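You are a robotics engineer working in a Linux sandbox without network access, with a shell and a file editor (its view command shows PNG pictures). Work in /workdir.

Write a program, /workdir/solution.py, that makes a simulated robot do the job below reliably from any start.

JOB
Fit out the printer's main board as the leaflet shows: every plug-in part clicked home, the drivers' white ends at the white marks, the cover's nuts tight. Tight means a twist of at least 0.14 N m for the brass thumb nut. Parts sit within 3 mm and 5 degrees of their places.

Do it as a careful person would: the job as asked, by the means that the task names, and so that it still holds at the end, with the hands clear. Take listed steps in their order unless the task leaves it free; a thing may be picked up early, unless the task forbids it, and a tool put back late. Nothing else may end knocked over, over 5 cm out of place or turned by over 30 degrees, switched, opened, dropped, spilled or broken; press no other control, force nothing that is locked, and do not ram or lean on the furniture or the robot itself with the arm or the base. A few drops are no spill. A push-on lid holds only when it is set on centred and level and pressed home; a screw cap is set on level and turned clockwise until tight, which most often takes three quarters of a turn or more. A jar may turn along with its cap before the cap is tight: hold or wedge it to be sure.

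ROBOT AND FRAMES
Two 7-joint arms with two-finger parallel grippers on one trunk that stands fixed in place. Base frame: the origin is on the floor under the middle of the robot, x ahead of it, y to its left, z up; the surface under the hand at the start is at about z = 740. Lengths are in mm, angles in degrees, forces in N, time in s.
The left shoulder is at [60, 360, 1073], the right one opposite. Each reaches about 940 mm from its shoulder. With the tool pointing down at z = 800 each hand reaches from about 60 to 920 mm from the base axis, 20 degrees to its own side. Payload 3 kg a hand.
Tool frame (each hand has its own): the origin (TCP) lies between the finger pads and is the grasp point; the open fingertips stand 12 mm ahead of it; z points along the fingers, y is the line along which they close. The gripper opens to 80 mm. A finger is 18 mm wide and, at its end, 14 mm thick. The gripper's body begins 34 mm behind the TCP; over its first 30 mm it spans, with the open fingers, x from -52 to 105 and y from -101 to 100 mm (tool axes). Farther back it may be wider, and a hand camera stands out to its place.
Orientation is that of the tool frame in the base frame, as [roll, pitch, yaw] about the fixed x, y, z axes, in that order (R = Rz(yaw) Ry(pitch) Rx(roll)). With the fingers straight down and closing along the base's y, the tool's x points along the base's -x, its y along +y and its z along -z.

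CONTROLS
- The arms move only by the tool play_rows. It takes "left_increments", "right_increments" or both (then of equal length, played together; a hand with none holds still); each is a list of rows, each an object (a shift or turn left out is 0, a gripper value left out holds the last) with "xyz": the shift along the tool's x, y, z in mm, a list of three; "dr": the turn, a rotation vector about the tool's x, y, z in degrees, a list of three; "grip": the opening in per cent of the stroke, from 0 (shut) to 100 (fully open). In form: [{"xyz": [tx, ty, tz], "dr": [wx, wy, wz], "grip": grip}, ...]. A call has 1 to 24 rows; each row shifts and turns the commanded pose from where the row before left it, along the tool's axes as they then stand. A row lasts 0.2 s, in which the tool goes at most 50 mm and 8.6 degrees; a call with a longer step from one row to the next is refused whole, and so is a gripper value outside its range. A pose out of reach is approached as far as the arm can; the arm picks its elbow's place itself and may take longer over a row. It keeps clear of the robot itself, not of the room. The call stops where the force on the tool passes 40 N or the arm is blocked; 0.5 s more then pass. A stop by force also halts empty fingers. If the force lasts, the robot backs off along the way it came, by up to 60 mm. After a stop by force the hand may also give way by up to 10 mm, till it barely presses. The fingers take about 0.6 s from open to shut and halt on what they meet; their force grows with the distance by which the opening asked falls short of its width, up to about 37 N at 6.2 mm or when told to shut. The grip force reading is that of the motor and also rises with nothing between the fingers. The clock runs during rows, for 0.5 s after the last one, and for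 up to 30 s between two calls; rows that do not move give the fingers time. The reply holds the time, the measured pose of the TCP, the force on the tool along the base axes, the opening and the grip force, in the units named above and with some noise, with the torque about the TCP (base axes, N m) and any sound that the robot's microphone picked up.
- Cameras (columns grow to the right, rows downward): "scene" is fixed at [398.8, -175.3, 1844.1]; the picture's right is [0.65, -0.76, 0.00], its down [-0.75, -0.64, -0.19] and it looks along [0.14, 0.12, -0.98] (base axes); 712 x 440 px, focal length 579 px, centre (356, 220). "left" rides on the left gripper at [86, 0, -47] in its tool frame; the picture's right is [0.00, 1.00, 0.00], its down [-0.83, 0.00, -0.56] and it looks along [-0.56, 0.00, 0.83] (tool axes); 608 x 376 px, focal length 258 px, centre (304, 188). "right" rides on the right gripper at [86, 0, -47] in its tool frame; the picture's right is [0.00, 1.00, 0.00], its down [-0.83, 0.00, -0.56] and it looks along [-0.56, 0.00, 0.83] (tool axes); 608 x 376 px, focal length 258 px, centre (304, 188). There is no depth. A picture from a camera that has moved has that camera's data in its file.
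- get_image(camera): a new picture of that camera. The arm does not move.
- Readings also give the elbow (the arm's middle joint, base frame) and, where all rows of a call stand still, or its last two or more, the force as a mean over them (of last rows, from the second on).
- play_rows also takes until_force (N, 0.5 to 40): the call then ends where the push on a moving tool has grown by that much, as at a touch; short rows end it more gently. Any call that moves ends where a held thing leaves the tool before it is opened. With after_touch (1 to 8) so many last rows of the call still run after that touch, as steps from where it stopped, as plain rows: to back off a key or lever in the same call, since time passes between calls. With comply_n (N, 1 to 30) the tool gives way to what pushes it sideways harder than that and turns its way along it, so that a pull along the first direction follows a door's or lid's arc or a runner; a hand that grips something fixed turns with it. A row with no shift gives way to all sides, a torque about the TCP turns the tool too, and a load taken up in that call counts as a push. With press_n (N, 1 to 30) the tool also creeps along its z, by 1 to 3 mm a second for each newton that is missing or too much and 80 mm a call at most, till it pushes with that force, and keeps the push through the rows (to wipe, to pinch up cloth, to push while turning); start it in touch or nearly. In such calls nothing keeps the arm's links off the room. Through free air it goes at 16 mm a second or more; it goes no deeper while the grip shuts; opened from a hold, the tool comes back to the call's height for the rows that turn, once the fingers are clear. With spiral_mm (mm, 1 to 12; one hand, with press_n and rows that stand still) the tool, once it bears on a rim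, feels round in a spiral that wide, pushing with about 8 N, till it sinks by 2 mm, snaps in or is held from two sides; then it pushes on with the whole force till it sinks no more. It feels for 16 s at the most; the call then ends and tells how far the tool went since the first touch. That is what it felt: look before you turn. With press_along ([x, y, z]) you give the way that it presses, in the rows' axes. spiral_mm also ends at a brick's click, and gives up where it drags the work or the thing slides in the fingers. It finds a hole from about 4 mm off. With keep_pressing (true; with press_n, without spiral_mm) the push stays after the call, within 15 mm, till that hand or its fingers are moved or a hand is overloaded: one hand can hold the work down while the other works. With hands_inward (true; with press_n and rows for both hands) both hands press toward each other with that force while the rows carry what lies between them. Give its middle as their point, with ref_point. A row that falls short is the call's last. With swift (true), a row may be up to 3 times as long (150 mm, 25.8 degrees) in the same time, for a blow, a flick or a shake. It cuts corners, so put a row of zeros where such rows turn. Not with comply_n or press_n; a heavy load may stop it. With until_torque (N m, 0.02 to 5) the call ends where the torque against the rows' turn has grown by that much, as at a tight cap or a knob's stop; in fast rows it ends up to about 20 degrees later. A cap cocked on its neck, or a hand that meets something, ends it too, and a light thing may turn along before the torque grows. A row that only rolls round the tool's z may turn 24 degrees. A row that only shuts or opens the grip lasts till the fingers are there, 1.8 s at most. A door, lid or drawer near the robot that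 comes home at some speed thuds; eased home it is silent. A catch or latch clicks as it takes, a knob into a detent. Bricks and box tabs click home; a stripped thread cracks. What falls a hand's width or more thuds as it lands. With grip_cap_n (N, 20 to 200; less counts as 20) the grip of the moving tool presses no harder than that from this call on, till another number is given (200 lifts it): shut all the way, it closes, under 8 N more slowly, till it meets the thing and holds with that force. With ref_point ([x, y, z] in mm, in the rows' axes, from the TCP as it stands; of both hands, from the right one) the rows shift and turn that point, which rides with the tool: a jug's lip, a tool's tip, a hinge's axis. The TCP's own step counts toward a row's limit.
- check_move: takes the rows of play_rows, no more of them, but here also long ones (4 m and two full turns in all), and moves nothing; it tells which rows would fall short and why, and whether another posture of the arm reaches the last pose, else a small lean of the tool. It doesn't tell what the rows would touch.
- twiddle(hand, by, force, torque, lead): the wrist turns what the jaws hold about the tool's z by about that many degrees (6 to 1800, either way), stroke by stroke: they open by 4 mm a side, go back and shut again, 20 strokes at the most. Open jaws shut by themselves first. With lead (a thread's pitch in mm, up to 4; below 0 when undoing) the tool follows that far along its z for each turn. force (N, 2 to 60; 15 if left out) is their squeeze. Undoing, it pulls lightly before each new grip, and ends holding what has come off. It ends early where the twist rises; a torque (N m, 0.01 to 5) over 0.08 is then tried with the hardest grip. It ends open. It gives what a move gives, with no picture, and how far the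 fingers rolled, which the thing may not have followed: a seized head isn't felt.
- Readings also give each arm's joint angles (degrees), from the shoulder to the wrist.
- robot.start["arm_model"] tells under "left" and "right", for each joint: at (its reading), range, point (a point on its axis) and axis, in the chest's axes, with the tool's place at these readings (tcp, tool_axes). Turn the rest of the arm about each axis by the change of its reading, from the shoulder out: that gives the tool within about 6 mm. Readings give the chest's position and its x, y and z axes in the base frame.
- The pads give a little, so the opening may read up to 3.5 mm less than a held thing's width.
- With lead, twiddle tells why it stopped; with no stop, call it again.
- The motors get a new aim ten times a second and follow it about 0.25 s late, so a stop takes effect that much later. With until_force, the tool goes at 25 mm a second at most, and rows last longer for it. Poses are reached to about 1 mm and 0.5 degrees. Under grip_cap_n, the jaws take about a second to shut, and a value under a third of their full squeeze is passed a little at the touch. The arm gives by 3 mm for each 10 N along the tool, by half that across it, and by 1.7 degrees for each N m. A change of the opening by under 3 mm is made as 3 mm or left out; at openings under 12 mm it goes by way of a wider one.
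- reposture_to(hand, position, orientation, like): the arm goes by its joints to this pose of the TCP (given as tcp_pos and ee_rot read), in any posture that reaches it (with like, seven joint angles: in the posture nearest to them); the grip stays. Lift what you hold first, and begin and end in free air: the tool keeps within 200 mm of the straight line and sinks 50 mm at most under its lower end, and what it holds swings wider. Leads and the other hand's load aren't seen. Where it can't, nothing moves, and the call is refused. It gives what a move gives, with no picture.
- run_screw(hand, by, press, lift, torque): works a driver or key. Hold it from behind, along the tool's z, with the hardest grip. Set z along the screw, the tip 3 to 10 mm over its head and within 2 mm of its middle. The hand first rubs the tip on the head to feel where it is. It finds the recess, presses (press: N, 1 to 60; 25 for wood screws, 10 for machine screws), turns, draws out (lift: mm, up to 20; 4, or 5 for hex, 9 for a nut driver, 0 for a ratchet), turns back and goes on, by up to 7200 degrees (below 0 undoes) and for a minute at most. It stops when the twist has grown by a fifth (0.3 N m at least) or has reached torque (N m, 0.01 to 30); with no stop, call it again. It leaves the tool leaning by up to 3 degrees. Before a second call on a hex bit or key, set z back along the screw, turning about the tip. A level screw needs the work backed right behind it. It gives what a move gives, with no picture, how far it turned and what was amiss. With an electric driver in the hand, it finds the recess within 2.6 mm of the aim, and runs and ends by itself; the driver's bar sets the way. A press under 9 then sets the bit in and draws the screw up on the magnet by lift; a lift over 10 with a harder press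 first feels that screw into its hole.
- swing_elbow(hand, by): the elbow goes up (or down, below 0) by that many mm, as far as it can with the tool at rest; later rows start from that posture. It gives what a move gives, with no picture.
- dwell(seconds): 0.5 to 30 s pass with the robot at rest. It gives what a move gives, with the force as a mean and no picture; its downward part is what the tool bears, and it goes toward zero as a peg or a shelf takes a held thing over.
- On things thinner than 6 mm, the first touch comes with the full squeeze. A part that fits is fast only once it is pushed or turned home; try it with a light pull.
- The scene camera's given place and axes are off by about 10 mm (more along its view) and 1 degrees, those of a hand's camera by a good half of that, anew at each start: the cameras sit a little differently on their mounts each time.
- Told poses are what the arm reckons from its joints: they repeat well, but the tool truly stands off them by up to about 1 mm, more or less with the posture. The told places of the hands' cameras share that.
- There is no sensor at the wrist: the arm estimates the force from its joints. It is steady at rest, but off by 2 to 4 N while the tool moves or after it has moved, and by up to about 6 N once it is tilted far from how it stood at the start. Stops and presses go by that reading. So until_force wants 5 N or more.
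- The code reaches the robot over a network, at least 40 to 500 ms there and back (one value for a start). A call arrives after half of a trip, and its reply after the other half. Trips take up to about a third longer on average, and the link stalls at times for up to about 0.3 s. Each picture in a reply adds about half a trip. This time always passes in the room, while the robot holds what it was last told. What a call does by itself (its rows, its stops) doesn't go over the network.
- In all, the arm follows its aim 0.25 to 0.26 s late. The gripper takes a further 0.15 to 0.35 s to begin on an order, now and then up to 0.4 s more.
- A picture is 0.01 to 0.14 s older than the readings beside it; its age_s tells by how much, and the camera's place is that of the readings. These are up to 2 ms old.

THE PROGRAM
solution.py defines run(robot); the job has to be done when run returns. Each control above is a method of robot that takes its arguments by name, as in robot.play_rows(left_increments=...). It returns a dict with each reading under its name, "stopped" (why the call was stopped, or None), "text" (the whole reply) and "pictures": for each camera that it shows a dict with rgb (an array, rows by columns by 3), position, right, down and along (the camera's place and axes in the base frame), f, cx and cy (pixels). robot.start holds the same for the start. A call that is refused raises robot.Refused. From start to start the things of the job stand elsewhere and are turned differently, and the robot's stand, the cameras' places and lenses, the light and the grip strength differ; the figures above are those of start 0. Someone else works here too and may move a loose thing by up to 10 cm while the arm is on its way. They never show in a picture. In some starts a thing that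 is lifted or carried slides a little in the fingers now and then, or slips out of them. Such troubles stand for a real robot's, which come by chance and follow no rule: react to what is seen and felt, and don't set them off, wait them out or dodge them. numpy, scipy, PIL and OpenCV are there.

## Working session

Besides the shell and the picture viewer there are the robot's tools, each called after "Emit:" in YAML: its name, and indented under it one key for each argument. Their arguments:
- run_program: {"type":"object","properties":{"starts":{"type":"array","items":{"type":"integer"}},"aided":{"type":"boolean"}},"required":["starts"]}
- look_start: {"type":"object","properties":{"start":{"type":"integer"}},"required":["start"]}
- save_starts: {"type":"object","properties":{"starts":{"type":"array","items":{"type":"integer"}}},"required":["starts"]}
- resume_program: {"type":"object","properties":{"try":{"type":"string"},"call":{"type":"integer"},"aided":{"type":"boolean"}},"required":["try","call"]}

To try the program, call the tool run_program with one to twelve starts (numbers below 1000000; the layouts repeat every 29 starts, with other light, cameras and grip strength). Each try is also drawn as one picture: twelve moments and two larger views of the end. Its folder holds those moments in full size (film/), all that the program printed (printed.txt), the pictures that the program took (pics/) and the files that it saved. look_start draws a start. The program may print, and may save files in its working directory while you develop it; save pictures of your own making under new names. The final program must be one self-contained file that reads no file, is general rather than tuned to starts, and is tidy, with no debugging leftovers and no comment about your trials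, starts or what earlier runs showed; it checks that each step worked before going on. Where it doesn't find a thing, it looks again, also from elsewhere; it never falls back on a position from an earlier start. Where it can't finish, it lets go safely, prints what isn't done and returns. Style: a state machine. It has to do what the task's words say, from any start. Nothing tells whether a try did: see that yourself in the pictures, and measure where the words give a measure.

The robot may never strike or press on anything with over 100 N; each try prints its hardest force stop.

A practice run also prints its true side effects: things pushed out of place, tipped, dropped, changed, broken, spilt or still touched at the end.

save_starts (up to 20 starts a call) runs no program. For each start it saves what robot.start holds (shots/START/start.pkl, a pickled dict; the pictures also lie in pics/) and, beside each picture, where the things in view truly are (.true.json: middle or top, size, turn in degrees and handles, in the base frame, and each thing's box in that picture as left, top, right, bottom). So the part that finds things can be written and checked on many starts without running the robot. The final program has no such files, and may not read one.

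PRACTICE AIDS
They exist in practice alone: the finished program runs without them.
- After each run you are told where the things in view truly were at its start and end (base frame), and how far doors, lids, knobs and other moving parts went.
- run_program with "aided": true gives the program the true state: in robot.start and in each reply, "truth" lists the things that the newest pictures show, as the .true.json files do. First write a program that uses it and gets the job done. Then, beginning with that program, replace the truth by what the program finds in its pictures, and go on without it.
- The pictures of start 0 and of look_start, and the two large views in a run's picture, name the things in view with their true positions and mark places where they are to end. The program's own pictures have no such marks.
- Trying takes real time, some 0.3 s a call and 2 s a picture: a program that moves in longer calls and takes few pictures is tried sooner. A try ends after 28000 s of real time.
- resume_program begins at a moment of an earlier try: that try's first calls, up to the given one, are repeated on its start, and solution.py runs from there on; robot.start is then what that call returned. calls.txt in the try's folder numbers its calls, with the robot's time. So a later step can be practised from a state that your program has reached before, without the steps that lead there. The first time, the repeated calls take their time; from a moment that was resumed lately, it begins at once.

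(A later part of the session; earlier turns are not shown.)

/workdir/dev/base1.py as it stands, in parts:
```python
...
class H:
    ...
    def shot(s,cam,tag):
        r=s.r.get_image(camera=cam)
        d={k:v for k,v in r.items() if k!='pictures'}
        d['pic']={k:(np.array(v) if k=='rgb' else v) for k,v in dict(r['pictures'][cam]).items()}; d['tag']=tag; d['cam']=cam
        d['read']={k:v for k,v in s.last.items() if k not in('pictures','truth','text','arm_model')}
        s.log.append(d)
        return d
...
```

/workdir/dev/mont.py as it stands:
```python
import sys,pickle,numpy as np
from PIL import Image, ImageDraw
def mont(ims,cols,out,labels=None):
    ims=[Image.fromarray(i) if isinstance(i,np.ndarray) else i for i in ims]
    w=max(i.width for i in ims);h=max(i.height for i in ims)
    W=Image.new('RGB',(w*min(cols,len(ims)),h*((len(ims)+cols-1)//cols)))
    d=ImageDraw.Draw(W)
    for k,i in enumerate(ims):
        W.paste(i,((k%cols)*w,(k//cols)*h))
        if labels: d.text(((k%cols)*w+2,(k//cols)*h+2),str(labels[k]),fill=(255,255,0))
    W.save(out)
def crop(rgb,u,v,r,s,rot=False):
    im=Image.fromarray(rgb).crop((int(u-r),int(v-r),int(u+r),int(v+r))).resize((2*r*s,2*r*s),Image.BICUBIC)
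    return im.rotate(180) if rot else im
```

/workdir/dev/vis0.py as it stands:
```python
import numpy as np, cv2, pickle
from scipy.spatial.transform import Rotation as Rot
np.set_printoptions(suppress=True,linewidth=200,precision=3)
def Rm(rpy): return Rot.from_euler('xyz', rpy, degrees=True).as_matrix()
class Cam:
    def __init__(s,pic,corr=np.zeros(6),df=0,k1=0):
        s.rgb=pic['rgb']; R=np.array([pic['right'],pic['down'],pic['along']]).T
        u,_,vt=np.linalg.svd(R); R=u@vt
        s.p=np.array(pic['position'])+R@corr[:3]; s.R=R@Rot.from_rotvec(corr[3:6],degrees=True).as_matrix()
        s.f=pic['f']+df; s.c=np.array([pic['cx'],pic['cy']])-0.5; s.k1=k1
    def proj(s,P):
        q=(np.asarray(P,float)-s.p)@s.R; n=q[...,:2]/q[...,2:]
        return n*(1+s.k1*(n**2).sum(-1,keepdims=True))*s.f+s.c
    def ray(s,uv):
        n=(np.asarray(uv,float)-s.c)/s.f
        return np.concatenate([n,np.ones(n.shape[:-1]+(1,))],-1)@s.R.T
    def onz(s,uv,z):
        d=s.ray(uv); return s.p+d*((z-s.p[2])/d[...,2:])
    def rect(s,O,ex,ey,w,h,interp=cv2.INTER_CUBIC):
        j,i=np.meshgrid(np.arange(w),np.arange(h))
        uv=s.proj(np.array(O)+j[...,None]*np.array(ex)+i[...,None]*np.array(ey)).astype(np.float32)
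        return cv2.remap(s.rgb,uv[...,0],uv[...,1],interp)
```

View /workdir/tmp/m.png

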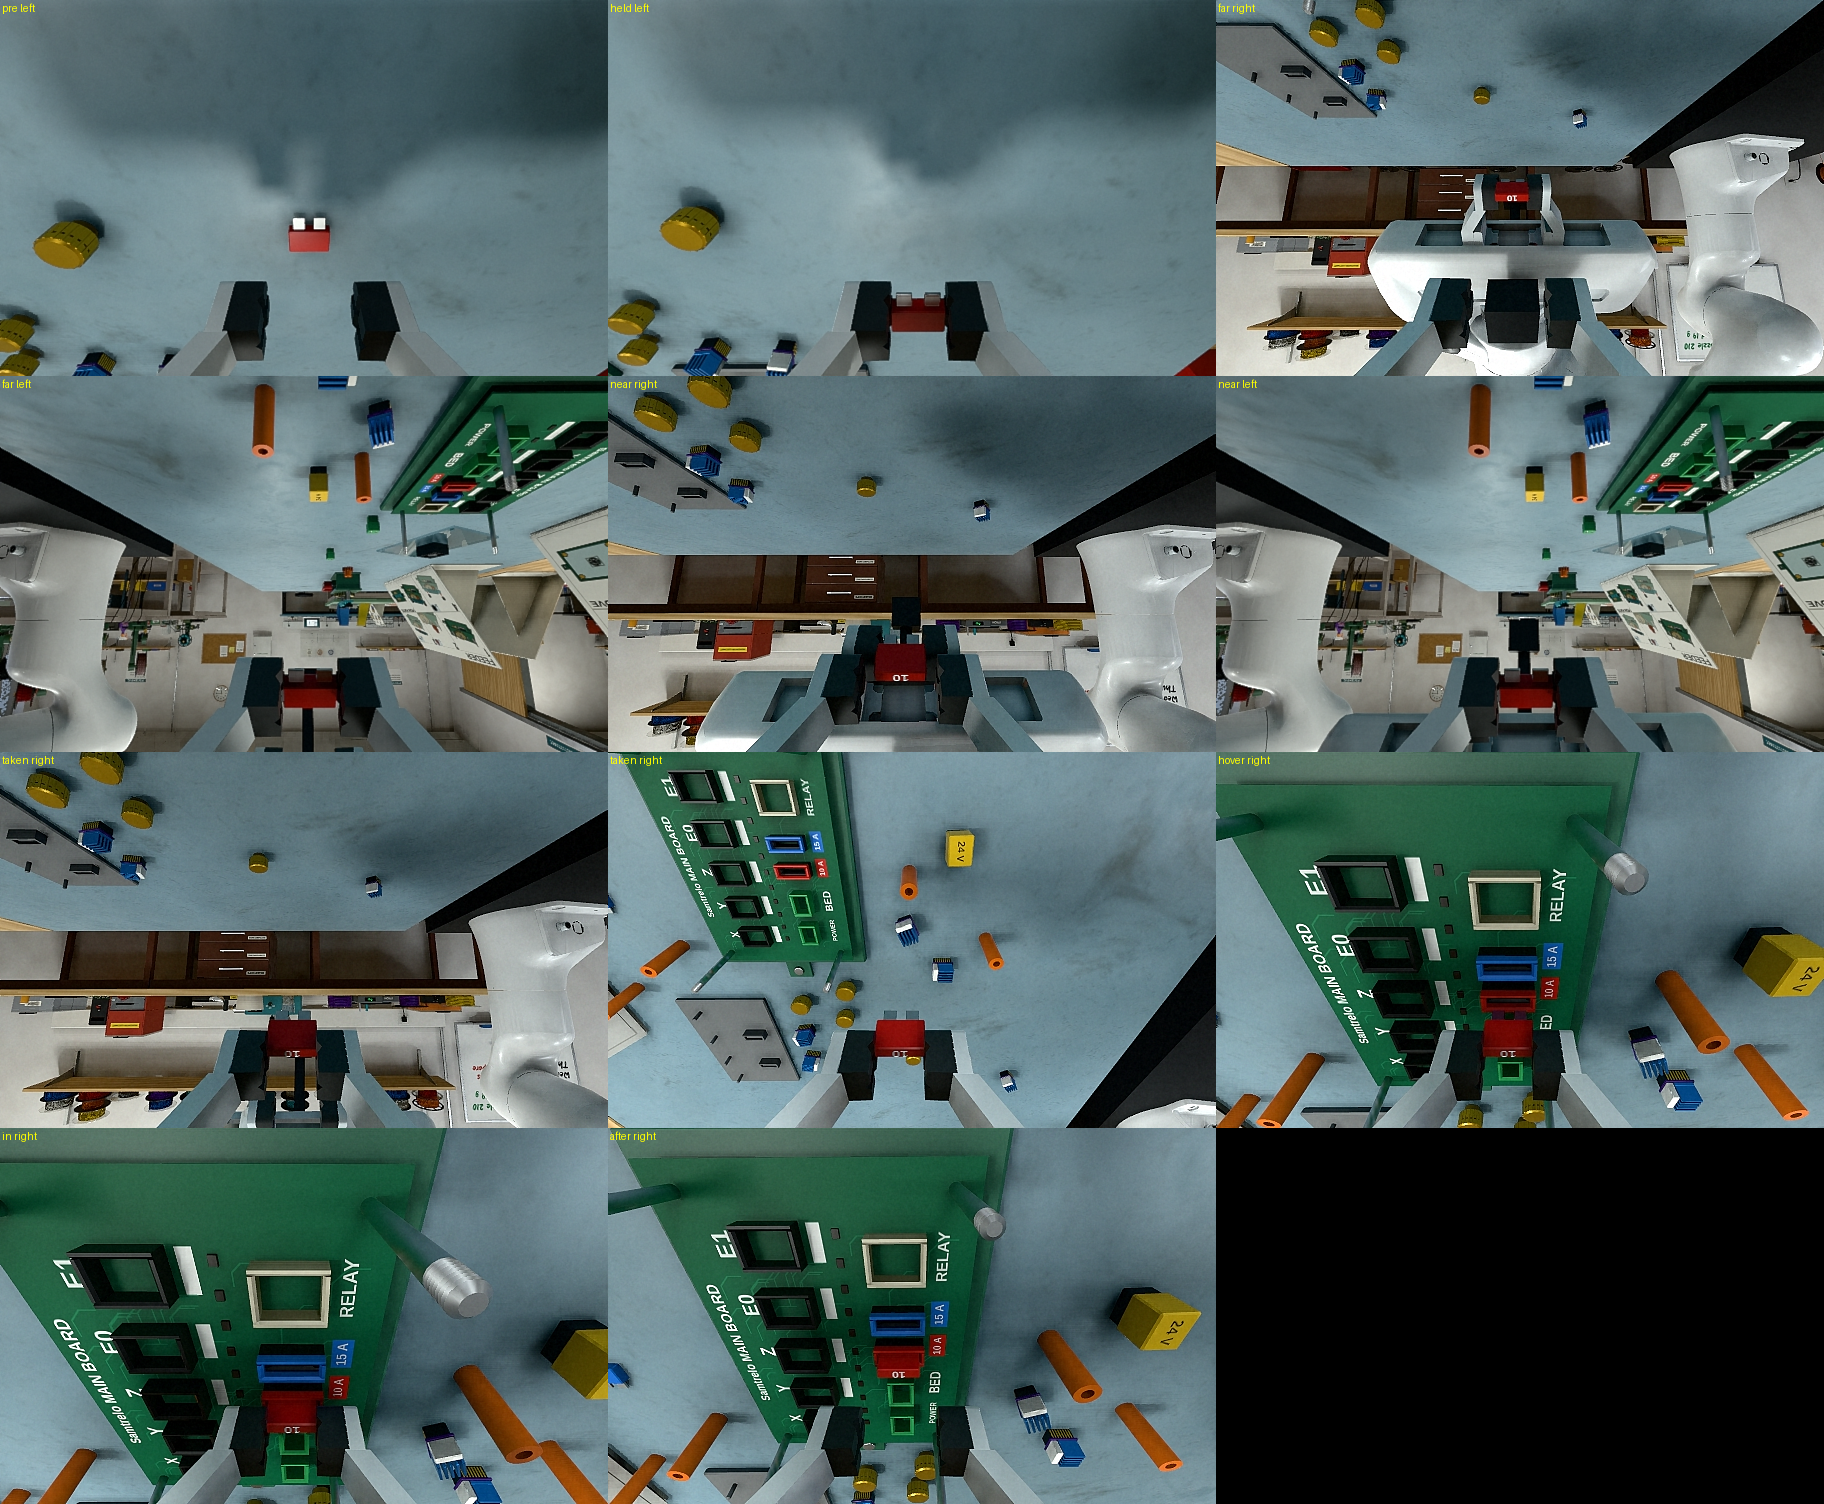

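```bash
cd /workdir; cat > tmp/lay.py <<'EOF'
import sys,json; sys.path.insert(0,'dev')
from vis0 import *; from mont import *
ims=[]
for s in range(29):
    st=pickle.load(open(f'shots/{s}/start.pkl','rb'))
    S=2.5
    o=[Cam({**st['pictures'][c],'rgb':np.array(st['pictures'][c]['rgb'])}).rect([1100,650,740],[0,-S,0],[-S,0,0],600,350) for c in('left','right')]
    im=np.ascontiguousarray(np.concatenate([o[0][:,:290],o[1][:,290:]],1))
    for x in range(300,1101,100): cv2.line(im,(0,int((1100-x)/S)),(10,int((1100-x)/S)),(255,255,0)); cv2.putText(im,str(x),(12,int((1100-x)/S)+4),0,.35,(255,255,0))
    for y in range(-800,601,200): cv2.putText(im,'|'+str(y),(int((650-y)/S),345),0,.35,(255,255,0))
    ims.append(im)
mont(ims[:15],3,'tmp/m.png',list(range(15))); mont(ims[15:],3,'tmp/m2.png',list(range(15,29)))
st=pickle.load(open(f'shots/0/start.pkl','rb')); print(json.dumps(st['arm_model'])[:2500]); print(st.keys())
EOF
python3 tmp/lay.py
```

```text
{"left": {"at": [19.1, -7.31, 5.38, 134.37, 0.85, 52.9, 23.91], "range": [[-164.0, 164.0], [-99.0, 99.0], [-164.0, 164.0], [6.0, 174.0], [-164.0, 164.0], [-33.0, 179.0], [-209.0, 119.0]], "point": [[60.0, 360.0, 0.0], [60.0, 360.0, 0.0], [22.0, 373.2, 313.4], [96.4, 339.2, 323.9], [421.4, 193.7, 158.1], [421.4, 193.7, 158.1], [501.9, 158.0, 51.1]], "axis": [[0.0, 0.0, -1.0], [0.3272, 0.945, 0.0], [0.1203, -0.0416, -0.9919], [0.4136, 0.9104, 0.0119], [-0.7292, 0.3234, 0.6031], [0.4055, 0.9141, 0.0], [-0.0001, 0.0, 1.0]], "slides": [false, false, false, false, false, false, false], "tcp": [501.9, 158.0, -48.9], "tool_axes": [[-1.0, 0.0002, -0.0001], [0.0002, 1.0, 0.0], [0.0001, 0.0, -1.0]]}, "right": {"at": [6.48, -22.44, 7.21, 146.41, 3.31, 55.9, 11.29], "range": [[-164.0, 164.0], [-99.0, 99.0], [-164.0, 164.0], [6.0, 174.0],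 [-164.0, 164.0], [-33.0, 179.0], [-209.0, 119.0]], "point": [[60.0, -360.0, 0.0], [60.0, -360.0, 0.0], [-59.8, -373.6, 292.1], [14.2, -354.8, 323.3], [370.4, -278.8, 176.3], [370.4, -278.8, 176.3], [456.7, -261.6, 69.3]], "axis": [[0.0, 0.0, 1.0], [-0.1129, 0.9936, 0.0], [-0.3792, -0.0431, 0.9243], [-0.2272, 0.9727, -0.0479], [0.8122, 0.1622, -0.5604], [-0.1958, 0.9806, 0.0], [0.0002, 0.0, -1.0]], "slides": [false, false, false, false, false, false, false], "tcp": [456.7, -261.6, -30.7], "tool_axes": [[-1.0, 0.0, -0.0002], [0.0, 1.0, 0.0], [0.0002, 0.0, -1.0]]}}
dict_keys(['stopped', 'text', 't', 'left_tcp_pos', 'left_ee_rot', 'left_wrist_force', 'left_torque', 'left_finger_gap', 'left_gripper_force', 'left_joint angles', 'left_elbow', 'right_tcp_pos', 'right_ee_rot', 'right_wrist_force', 'right_torque', 'right_finger_gap', 'right_gripper_force', 'right_joint angles', 'right_elbow', 'chest position', 'chest axes', 'pictures', 'arm_model'])
```

View /workdir/tmp/m.png

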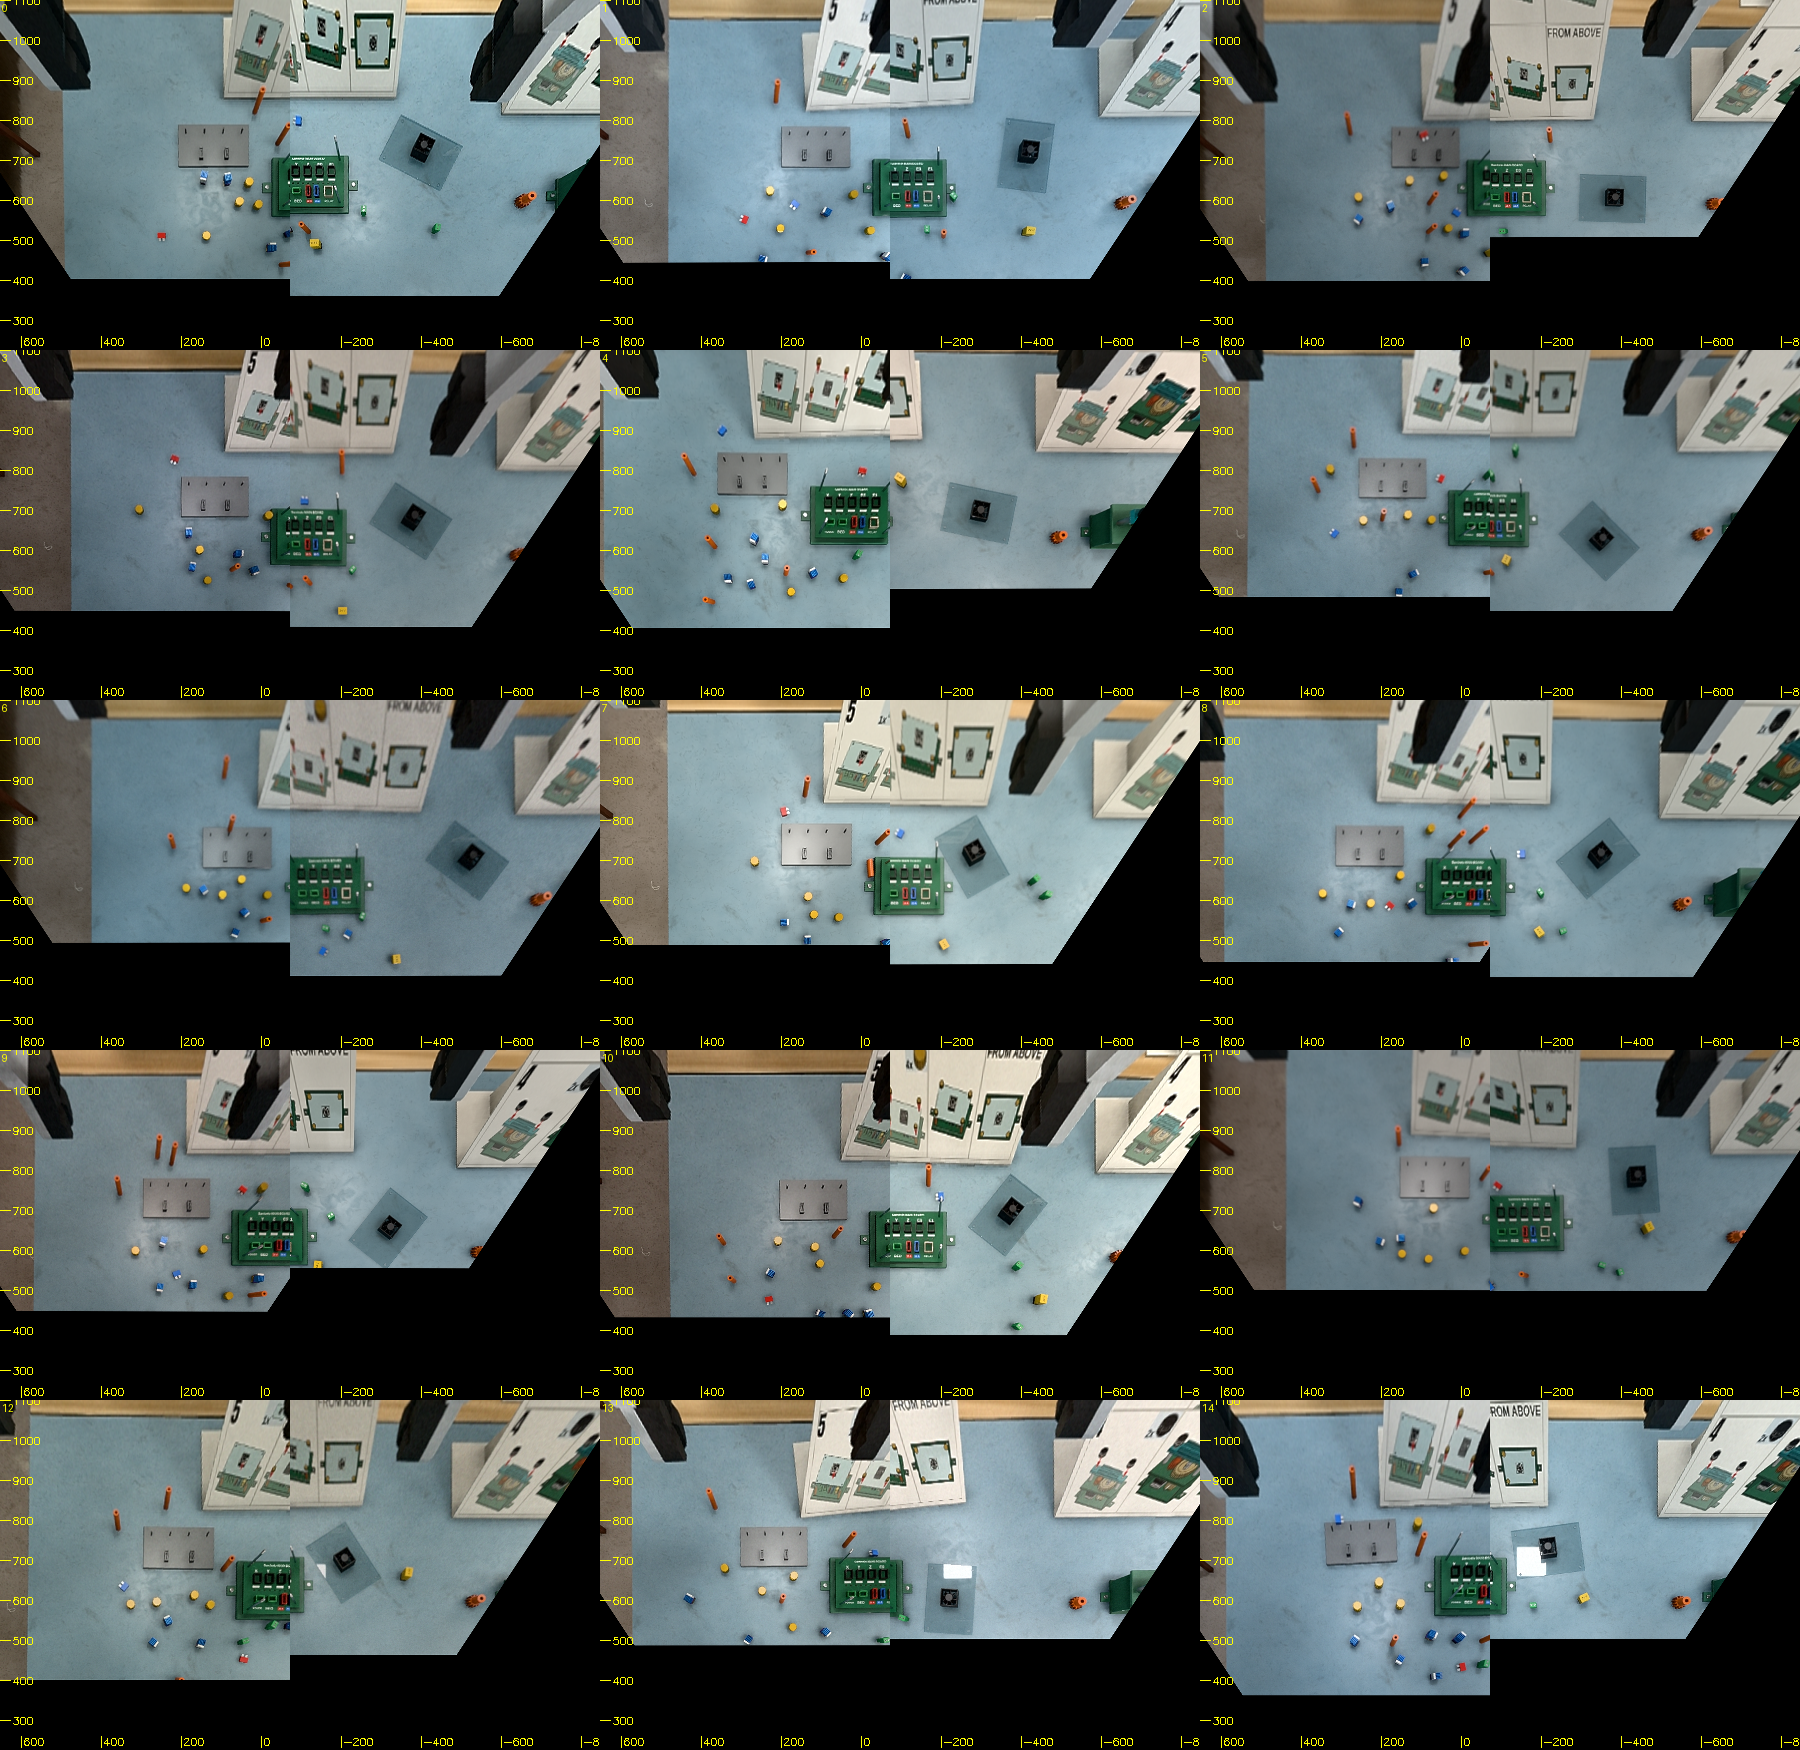

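View /workdir/tmp/m2.png

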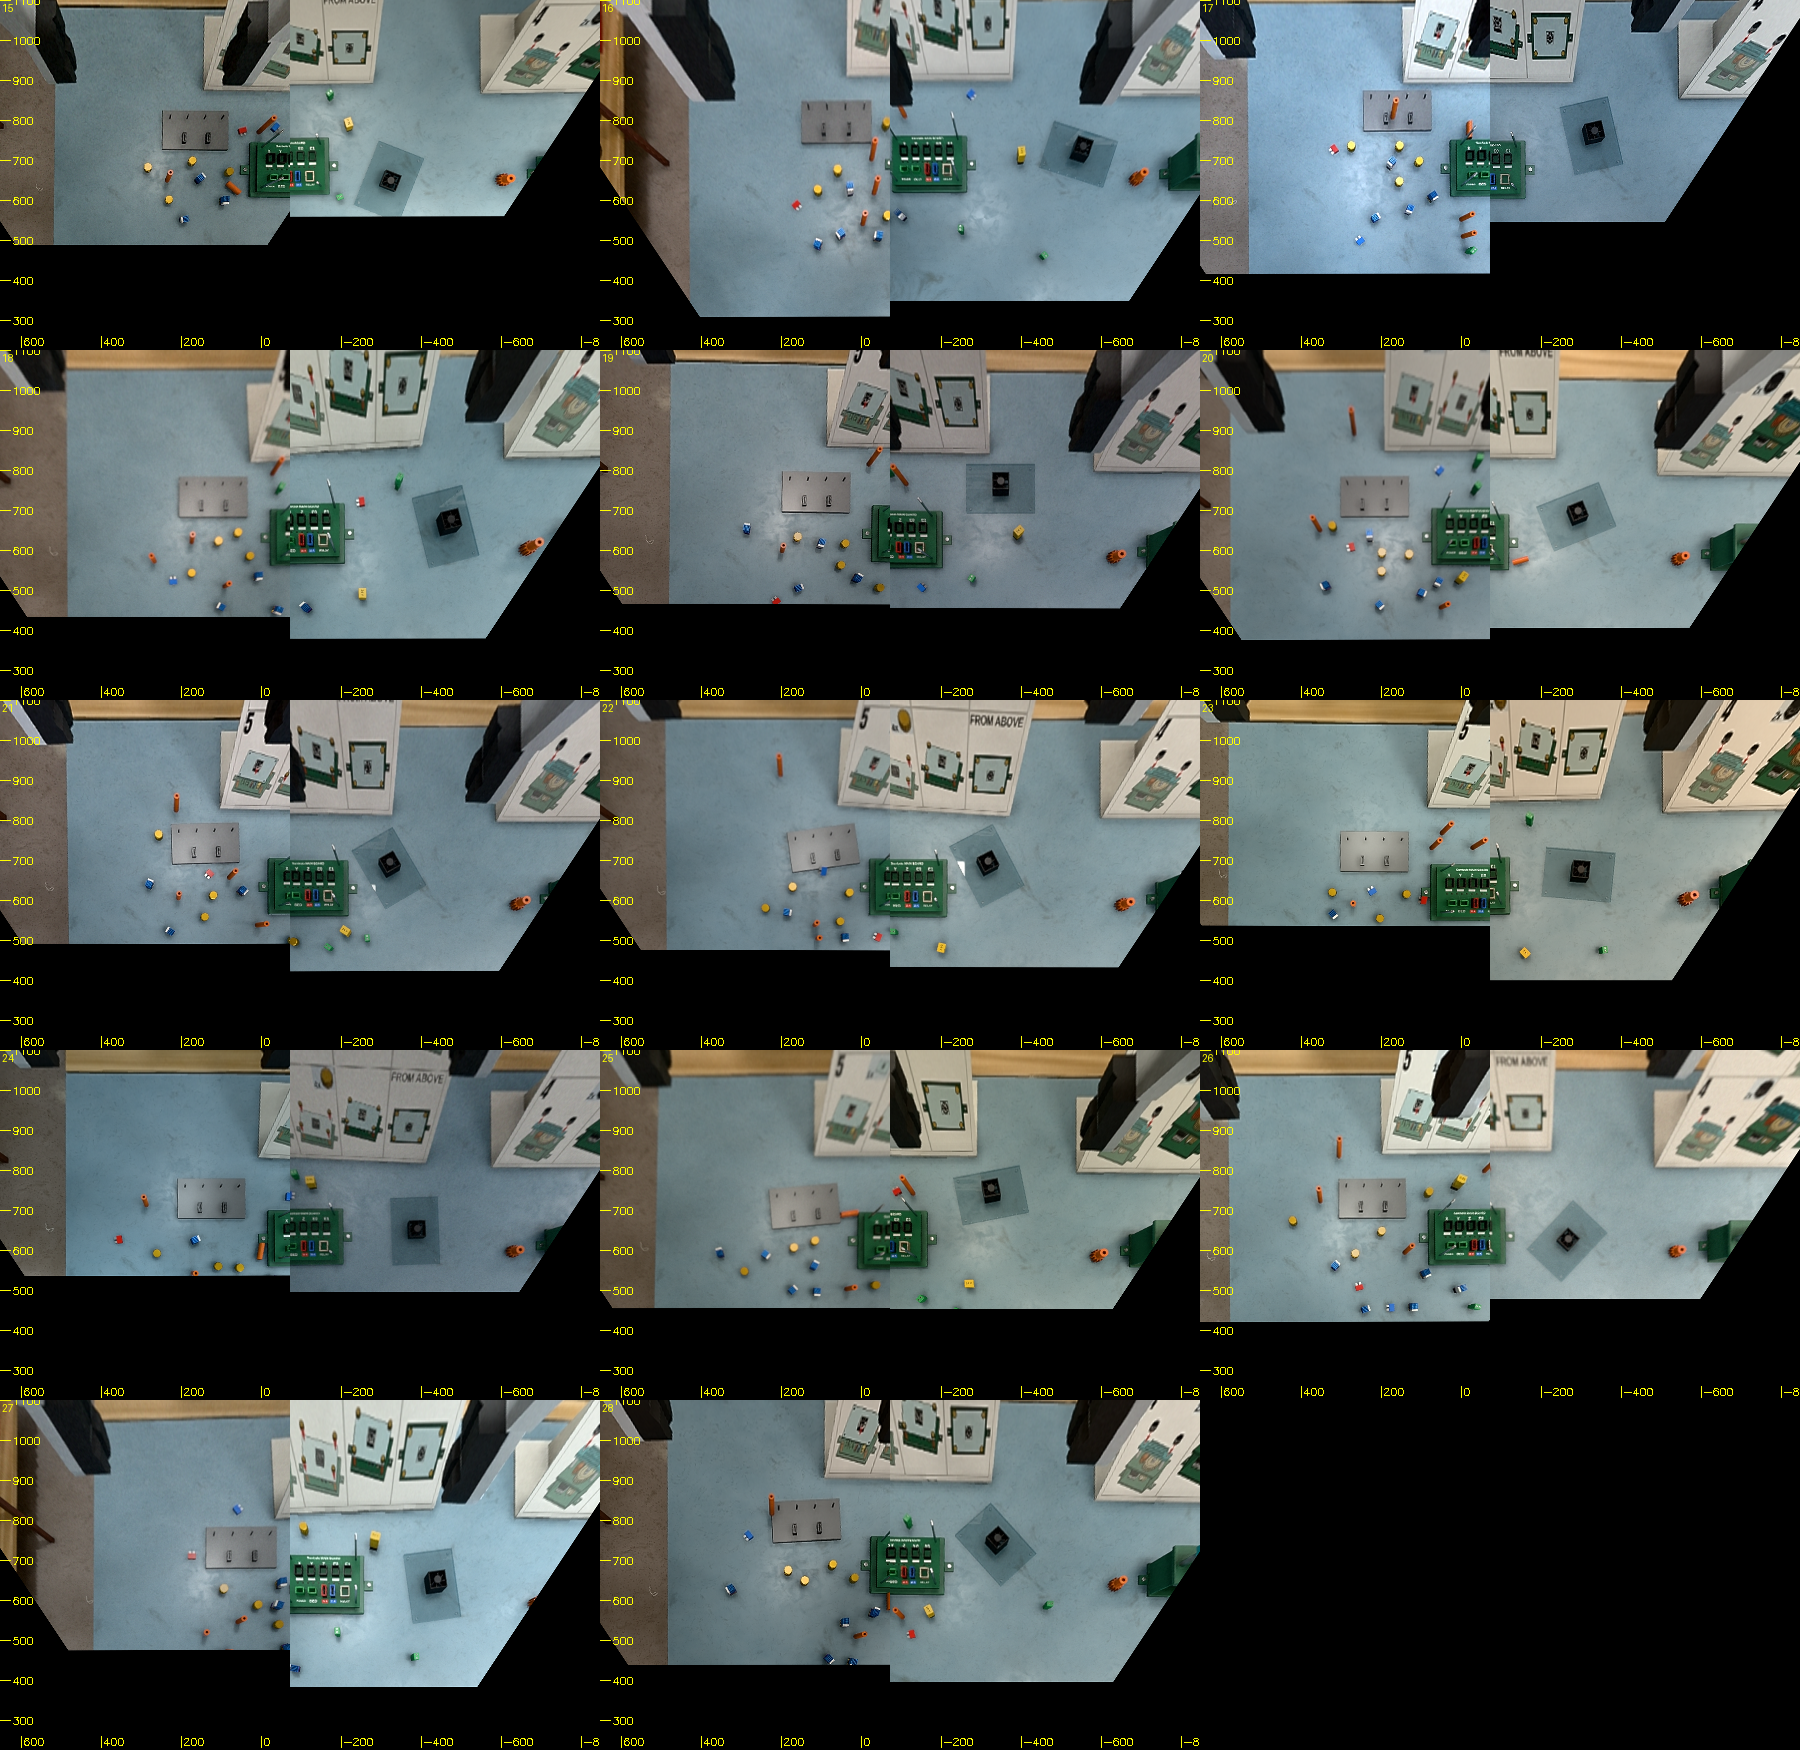

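```bash
cd /workdir; cat > tmp/reach.py <<'EOF'
import json,numpy as np,pickle
for s in range(29):
    th={}
    for c in('scene','left','right'):
        for t in json.load(open(f'shots/{s}/pics/000_{c}.true.json'))['things']: th[tuple(t['centre'])]=t
    out=[]
    for c,t in th.items():
        d=min(np.hypot(c[0]-60,c[1]-y) for y in(360,-360))
        odd=t['foot_top_z'][0]!=740 or t['tilt'] not in(0,90) or (t['tilt']==90 and 'fuse' not in t['name'])
        if d>765 or odd: out.append(f"{t['name'].split()[-1]}{list(map(int,c))} d{d:.0f} y{t['yaw']:.0f} t{t['tilt']}")
    st=pickle.load(open(f'shots/{s}/start.pkl','rb'))
    print(s,len(th),st['chest position'],round(st['pictures']['left']['f']),round(st['pictures']['right']['f']),out)
EOF
python3 tmp/reach.py
```

```text
0 16 [-0.0, 0.3, 1072.9] 258 258 ['sleeve[814, 14, 760] d830 y-5 t0', 'fuse[787, -88, 743] d776 y-93 t90']
1 16 [0.1, -0.1, 1073.1] 258 258 ['sleeve[846, 213, 760] d800 y-10 t0']
2 16 [0.1, 0.0, 1072.9] 258 258 ['fuse[754, 82, 749] d748 y24 t90']
3 16 [0.0, -0.1, 1072.9] 258 258 ['fuse[823, 217, 743] d776 y-24 t90']
4 16 [0.0, 0.1, 1073.0] 258 258 ['fuse[786, -2, 743] d809 y-13 t90', 'fuse[886, 341, 743] d826 y-128 t90']
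5 16 [-0.0, -0.2, 1073.0] 258 258 ['sleeve[863, 263, 760] d809 y-160 t0', 'block[784, -70, 751] d780 y-141 t0', 'block[847, -130, 751] d820 y150 t0', 'fuse[781, 46, 743] d786 y-114 t90']
6 16 [0.0, 0.0, 1073.1] 258 258 ['sleeve[769, 85, 766] d760 y-132 t0', 'sleeve[905, 98, 760] d885 y176 t0']
7 16 [0.1, -0.1, 1072.9] 258 258 ['sleeve[852, 144, 760] d821 y-73 t0', 'sleeve[672, -13, 746] d704 y95 t90', 'fuse[810, 192, 743] d769 y105 t90']
8 16 [-0.2, 0.0, 1072.9] 258 258 ['sleeve[808, -12, 760] d825 y45 t0']
9 16 [0.1, 0.1, 1073.0] 258 258 ['sleeve[821, 228, 760] d772 y-58 t0', 'sleeve[838, 263, 760] d784 y176 t0']
10 16 [-0.0, 0.1, 1072.9] 258 258 []
11 16 [0.1, 0.2, 1073.0] 258 258 ['sleeve[863, 153, 760] d829 y33 t0', 'sleeve[780, -51, 760] d784 y167 t0']
12 16 [-0.0, 0.1, 1073.0] 258 258 ['sleeve[830, 247, 760] d778 y-110 t0']
13 16 [-0.0, -0.1, 1073.0] 258 258 ['sleeve[834, 364, 760] d774 y-56 t0', 'fuse[710, -35, 747] d727 y180 t86']
14 16 [0.1, -0.0, 1072.9] 258 258 ['sleeve[850, 266, 760] d796 y-170 t0', 'fuse[784, 300, 749] d726 y169 t90']
15 16 [-0.1, -0.1, 1073.1] 258 258 ['sleeve[632, 67, 746] d643 y-40 t90', 'sleeve[780, -1, 760] d805 y-161 t0', 'block[848, -169, 751] d811 y131 t0', 'fuse[778, 43, 743] d785 y15 t90', 'fuse[789, -43, 743] d795 y49 t90']
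16 16 [-0.1, -0.2, 1073.0] 258 258 ['sleeve[807, -105, 760] d789 y49 t0', 'fuse[855, -277, 743] d799 y48 t90']
17 16 [0.2, -0.0, 1072.9] 258 258 ['sleeve[771, -22, 746] d787 y-90 t90', 'sleeve[806, 168, 766] d770 y172 t0']
18 16 [-0.0, 0.1, 1073.0] 258 258 ['sleeve[790, -32, 760] d800 y164 t0']
19 16 [0.1, 0.0, 1073.0] 258 258 ['sleeve[805, -17, 760] d820 y-85 t0', 'block[790, -88, 751] d779 y111 t0']
20 16 [-0.1, -0.1, 1073.1] 258 258 ['sleeve[891, 266, 760] d836 y-41 t0', 'sleeve[583, -144, 746] d566 y-164 t90', 'block[805, -34, 751] d813 y86 t0', 'fuse[795, 56, 743] d795 y-134 t90']
21 16 [-0.0, -0.0, 1073.1] 258 258 ['sleeve[824, 205, 760] d780 y72 t0']
22 16 [0.0, -0.2, 1073.0] 258 258 ['sleeve[911, 194, 760] d867 y-161 t0', 'fuse[669, 91, 746] d666 y-1 t93']
23 16 [-0.1, 0.0, 1073.0] 258 258 ['sleeve[780, 46, 760] d785 y136 t0']
24 16 [-0.1, -0.1, 1073.1] 258 258 ['sleeve[597, -6, 746] d643 y-100 t90', 'block[780, -98, 751] d766 y101 t0']
25 16 [-0.2, 0.1, 1073.0] 258 258 ['sleeve[695, 47, 746] d708 y9 t90']
26 16 [-0.1, 0.2, 1072.9] 258 258 ['sleeve[842, 298, 760] d784 y22 t0', 'sleeve[801, -72, 760] d795 y-161 t0', 'relay[760, 5, 753] d785 y-23 t0']
27 16 [0.1, -0.1, 1073.0] 258 258 ['fuse[824, 72, 743] d816 y126 t90']
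28 16 [-0.1, 0.2, 1072.9] 258 258 ['sleeve[589, -72, 746] d602 y90 t90', 'sleeve[803, 219, 766] d756 y137 t0']
```

```bash
cd /workdir; python3 -c "
import sys; sys.path.insert(0,'dev')
from mont import *
import pickle
L=pickle.load(open('runs/013_start0/log.pkl','rb'))
M=pickle.load(open('runs/006_start0/log.pkl','rb'))
def cr(rgb,u0,u1,v0,v1,s): 
    a=(np.clip(rgb/255.,0,1)**.6*255).astype('uint8')
    return Image.fromarray(a).crop((u0,v0,u1,v1)).resize(((u1-u0)*s,(v1-v0)*s),Image.BICUBIC)
ims=[cr(L[0]['pic']['rgb'],160,460,266,376,6),cr(np.array(pickle.load(open('shots/4/start.pkl','rb'))['pictures']['right']['rgb']),20,320,256,366,6),cr(L[2]['pic']['rgb'],150,450,150,260,6),cr(M[4]['pic']['rgb'],150,450,55,165,6)]
mont(ims,1,'tmp/m.png')
"
```

```text
(no output)
```

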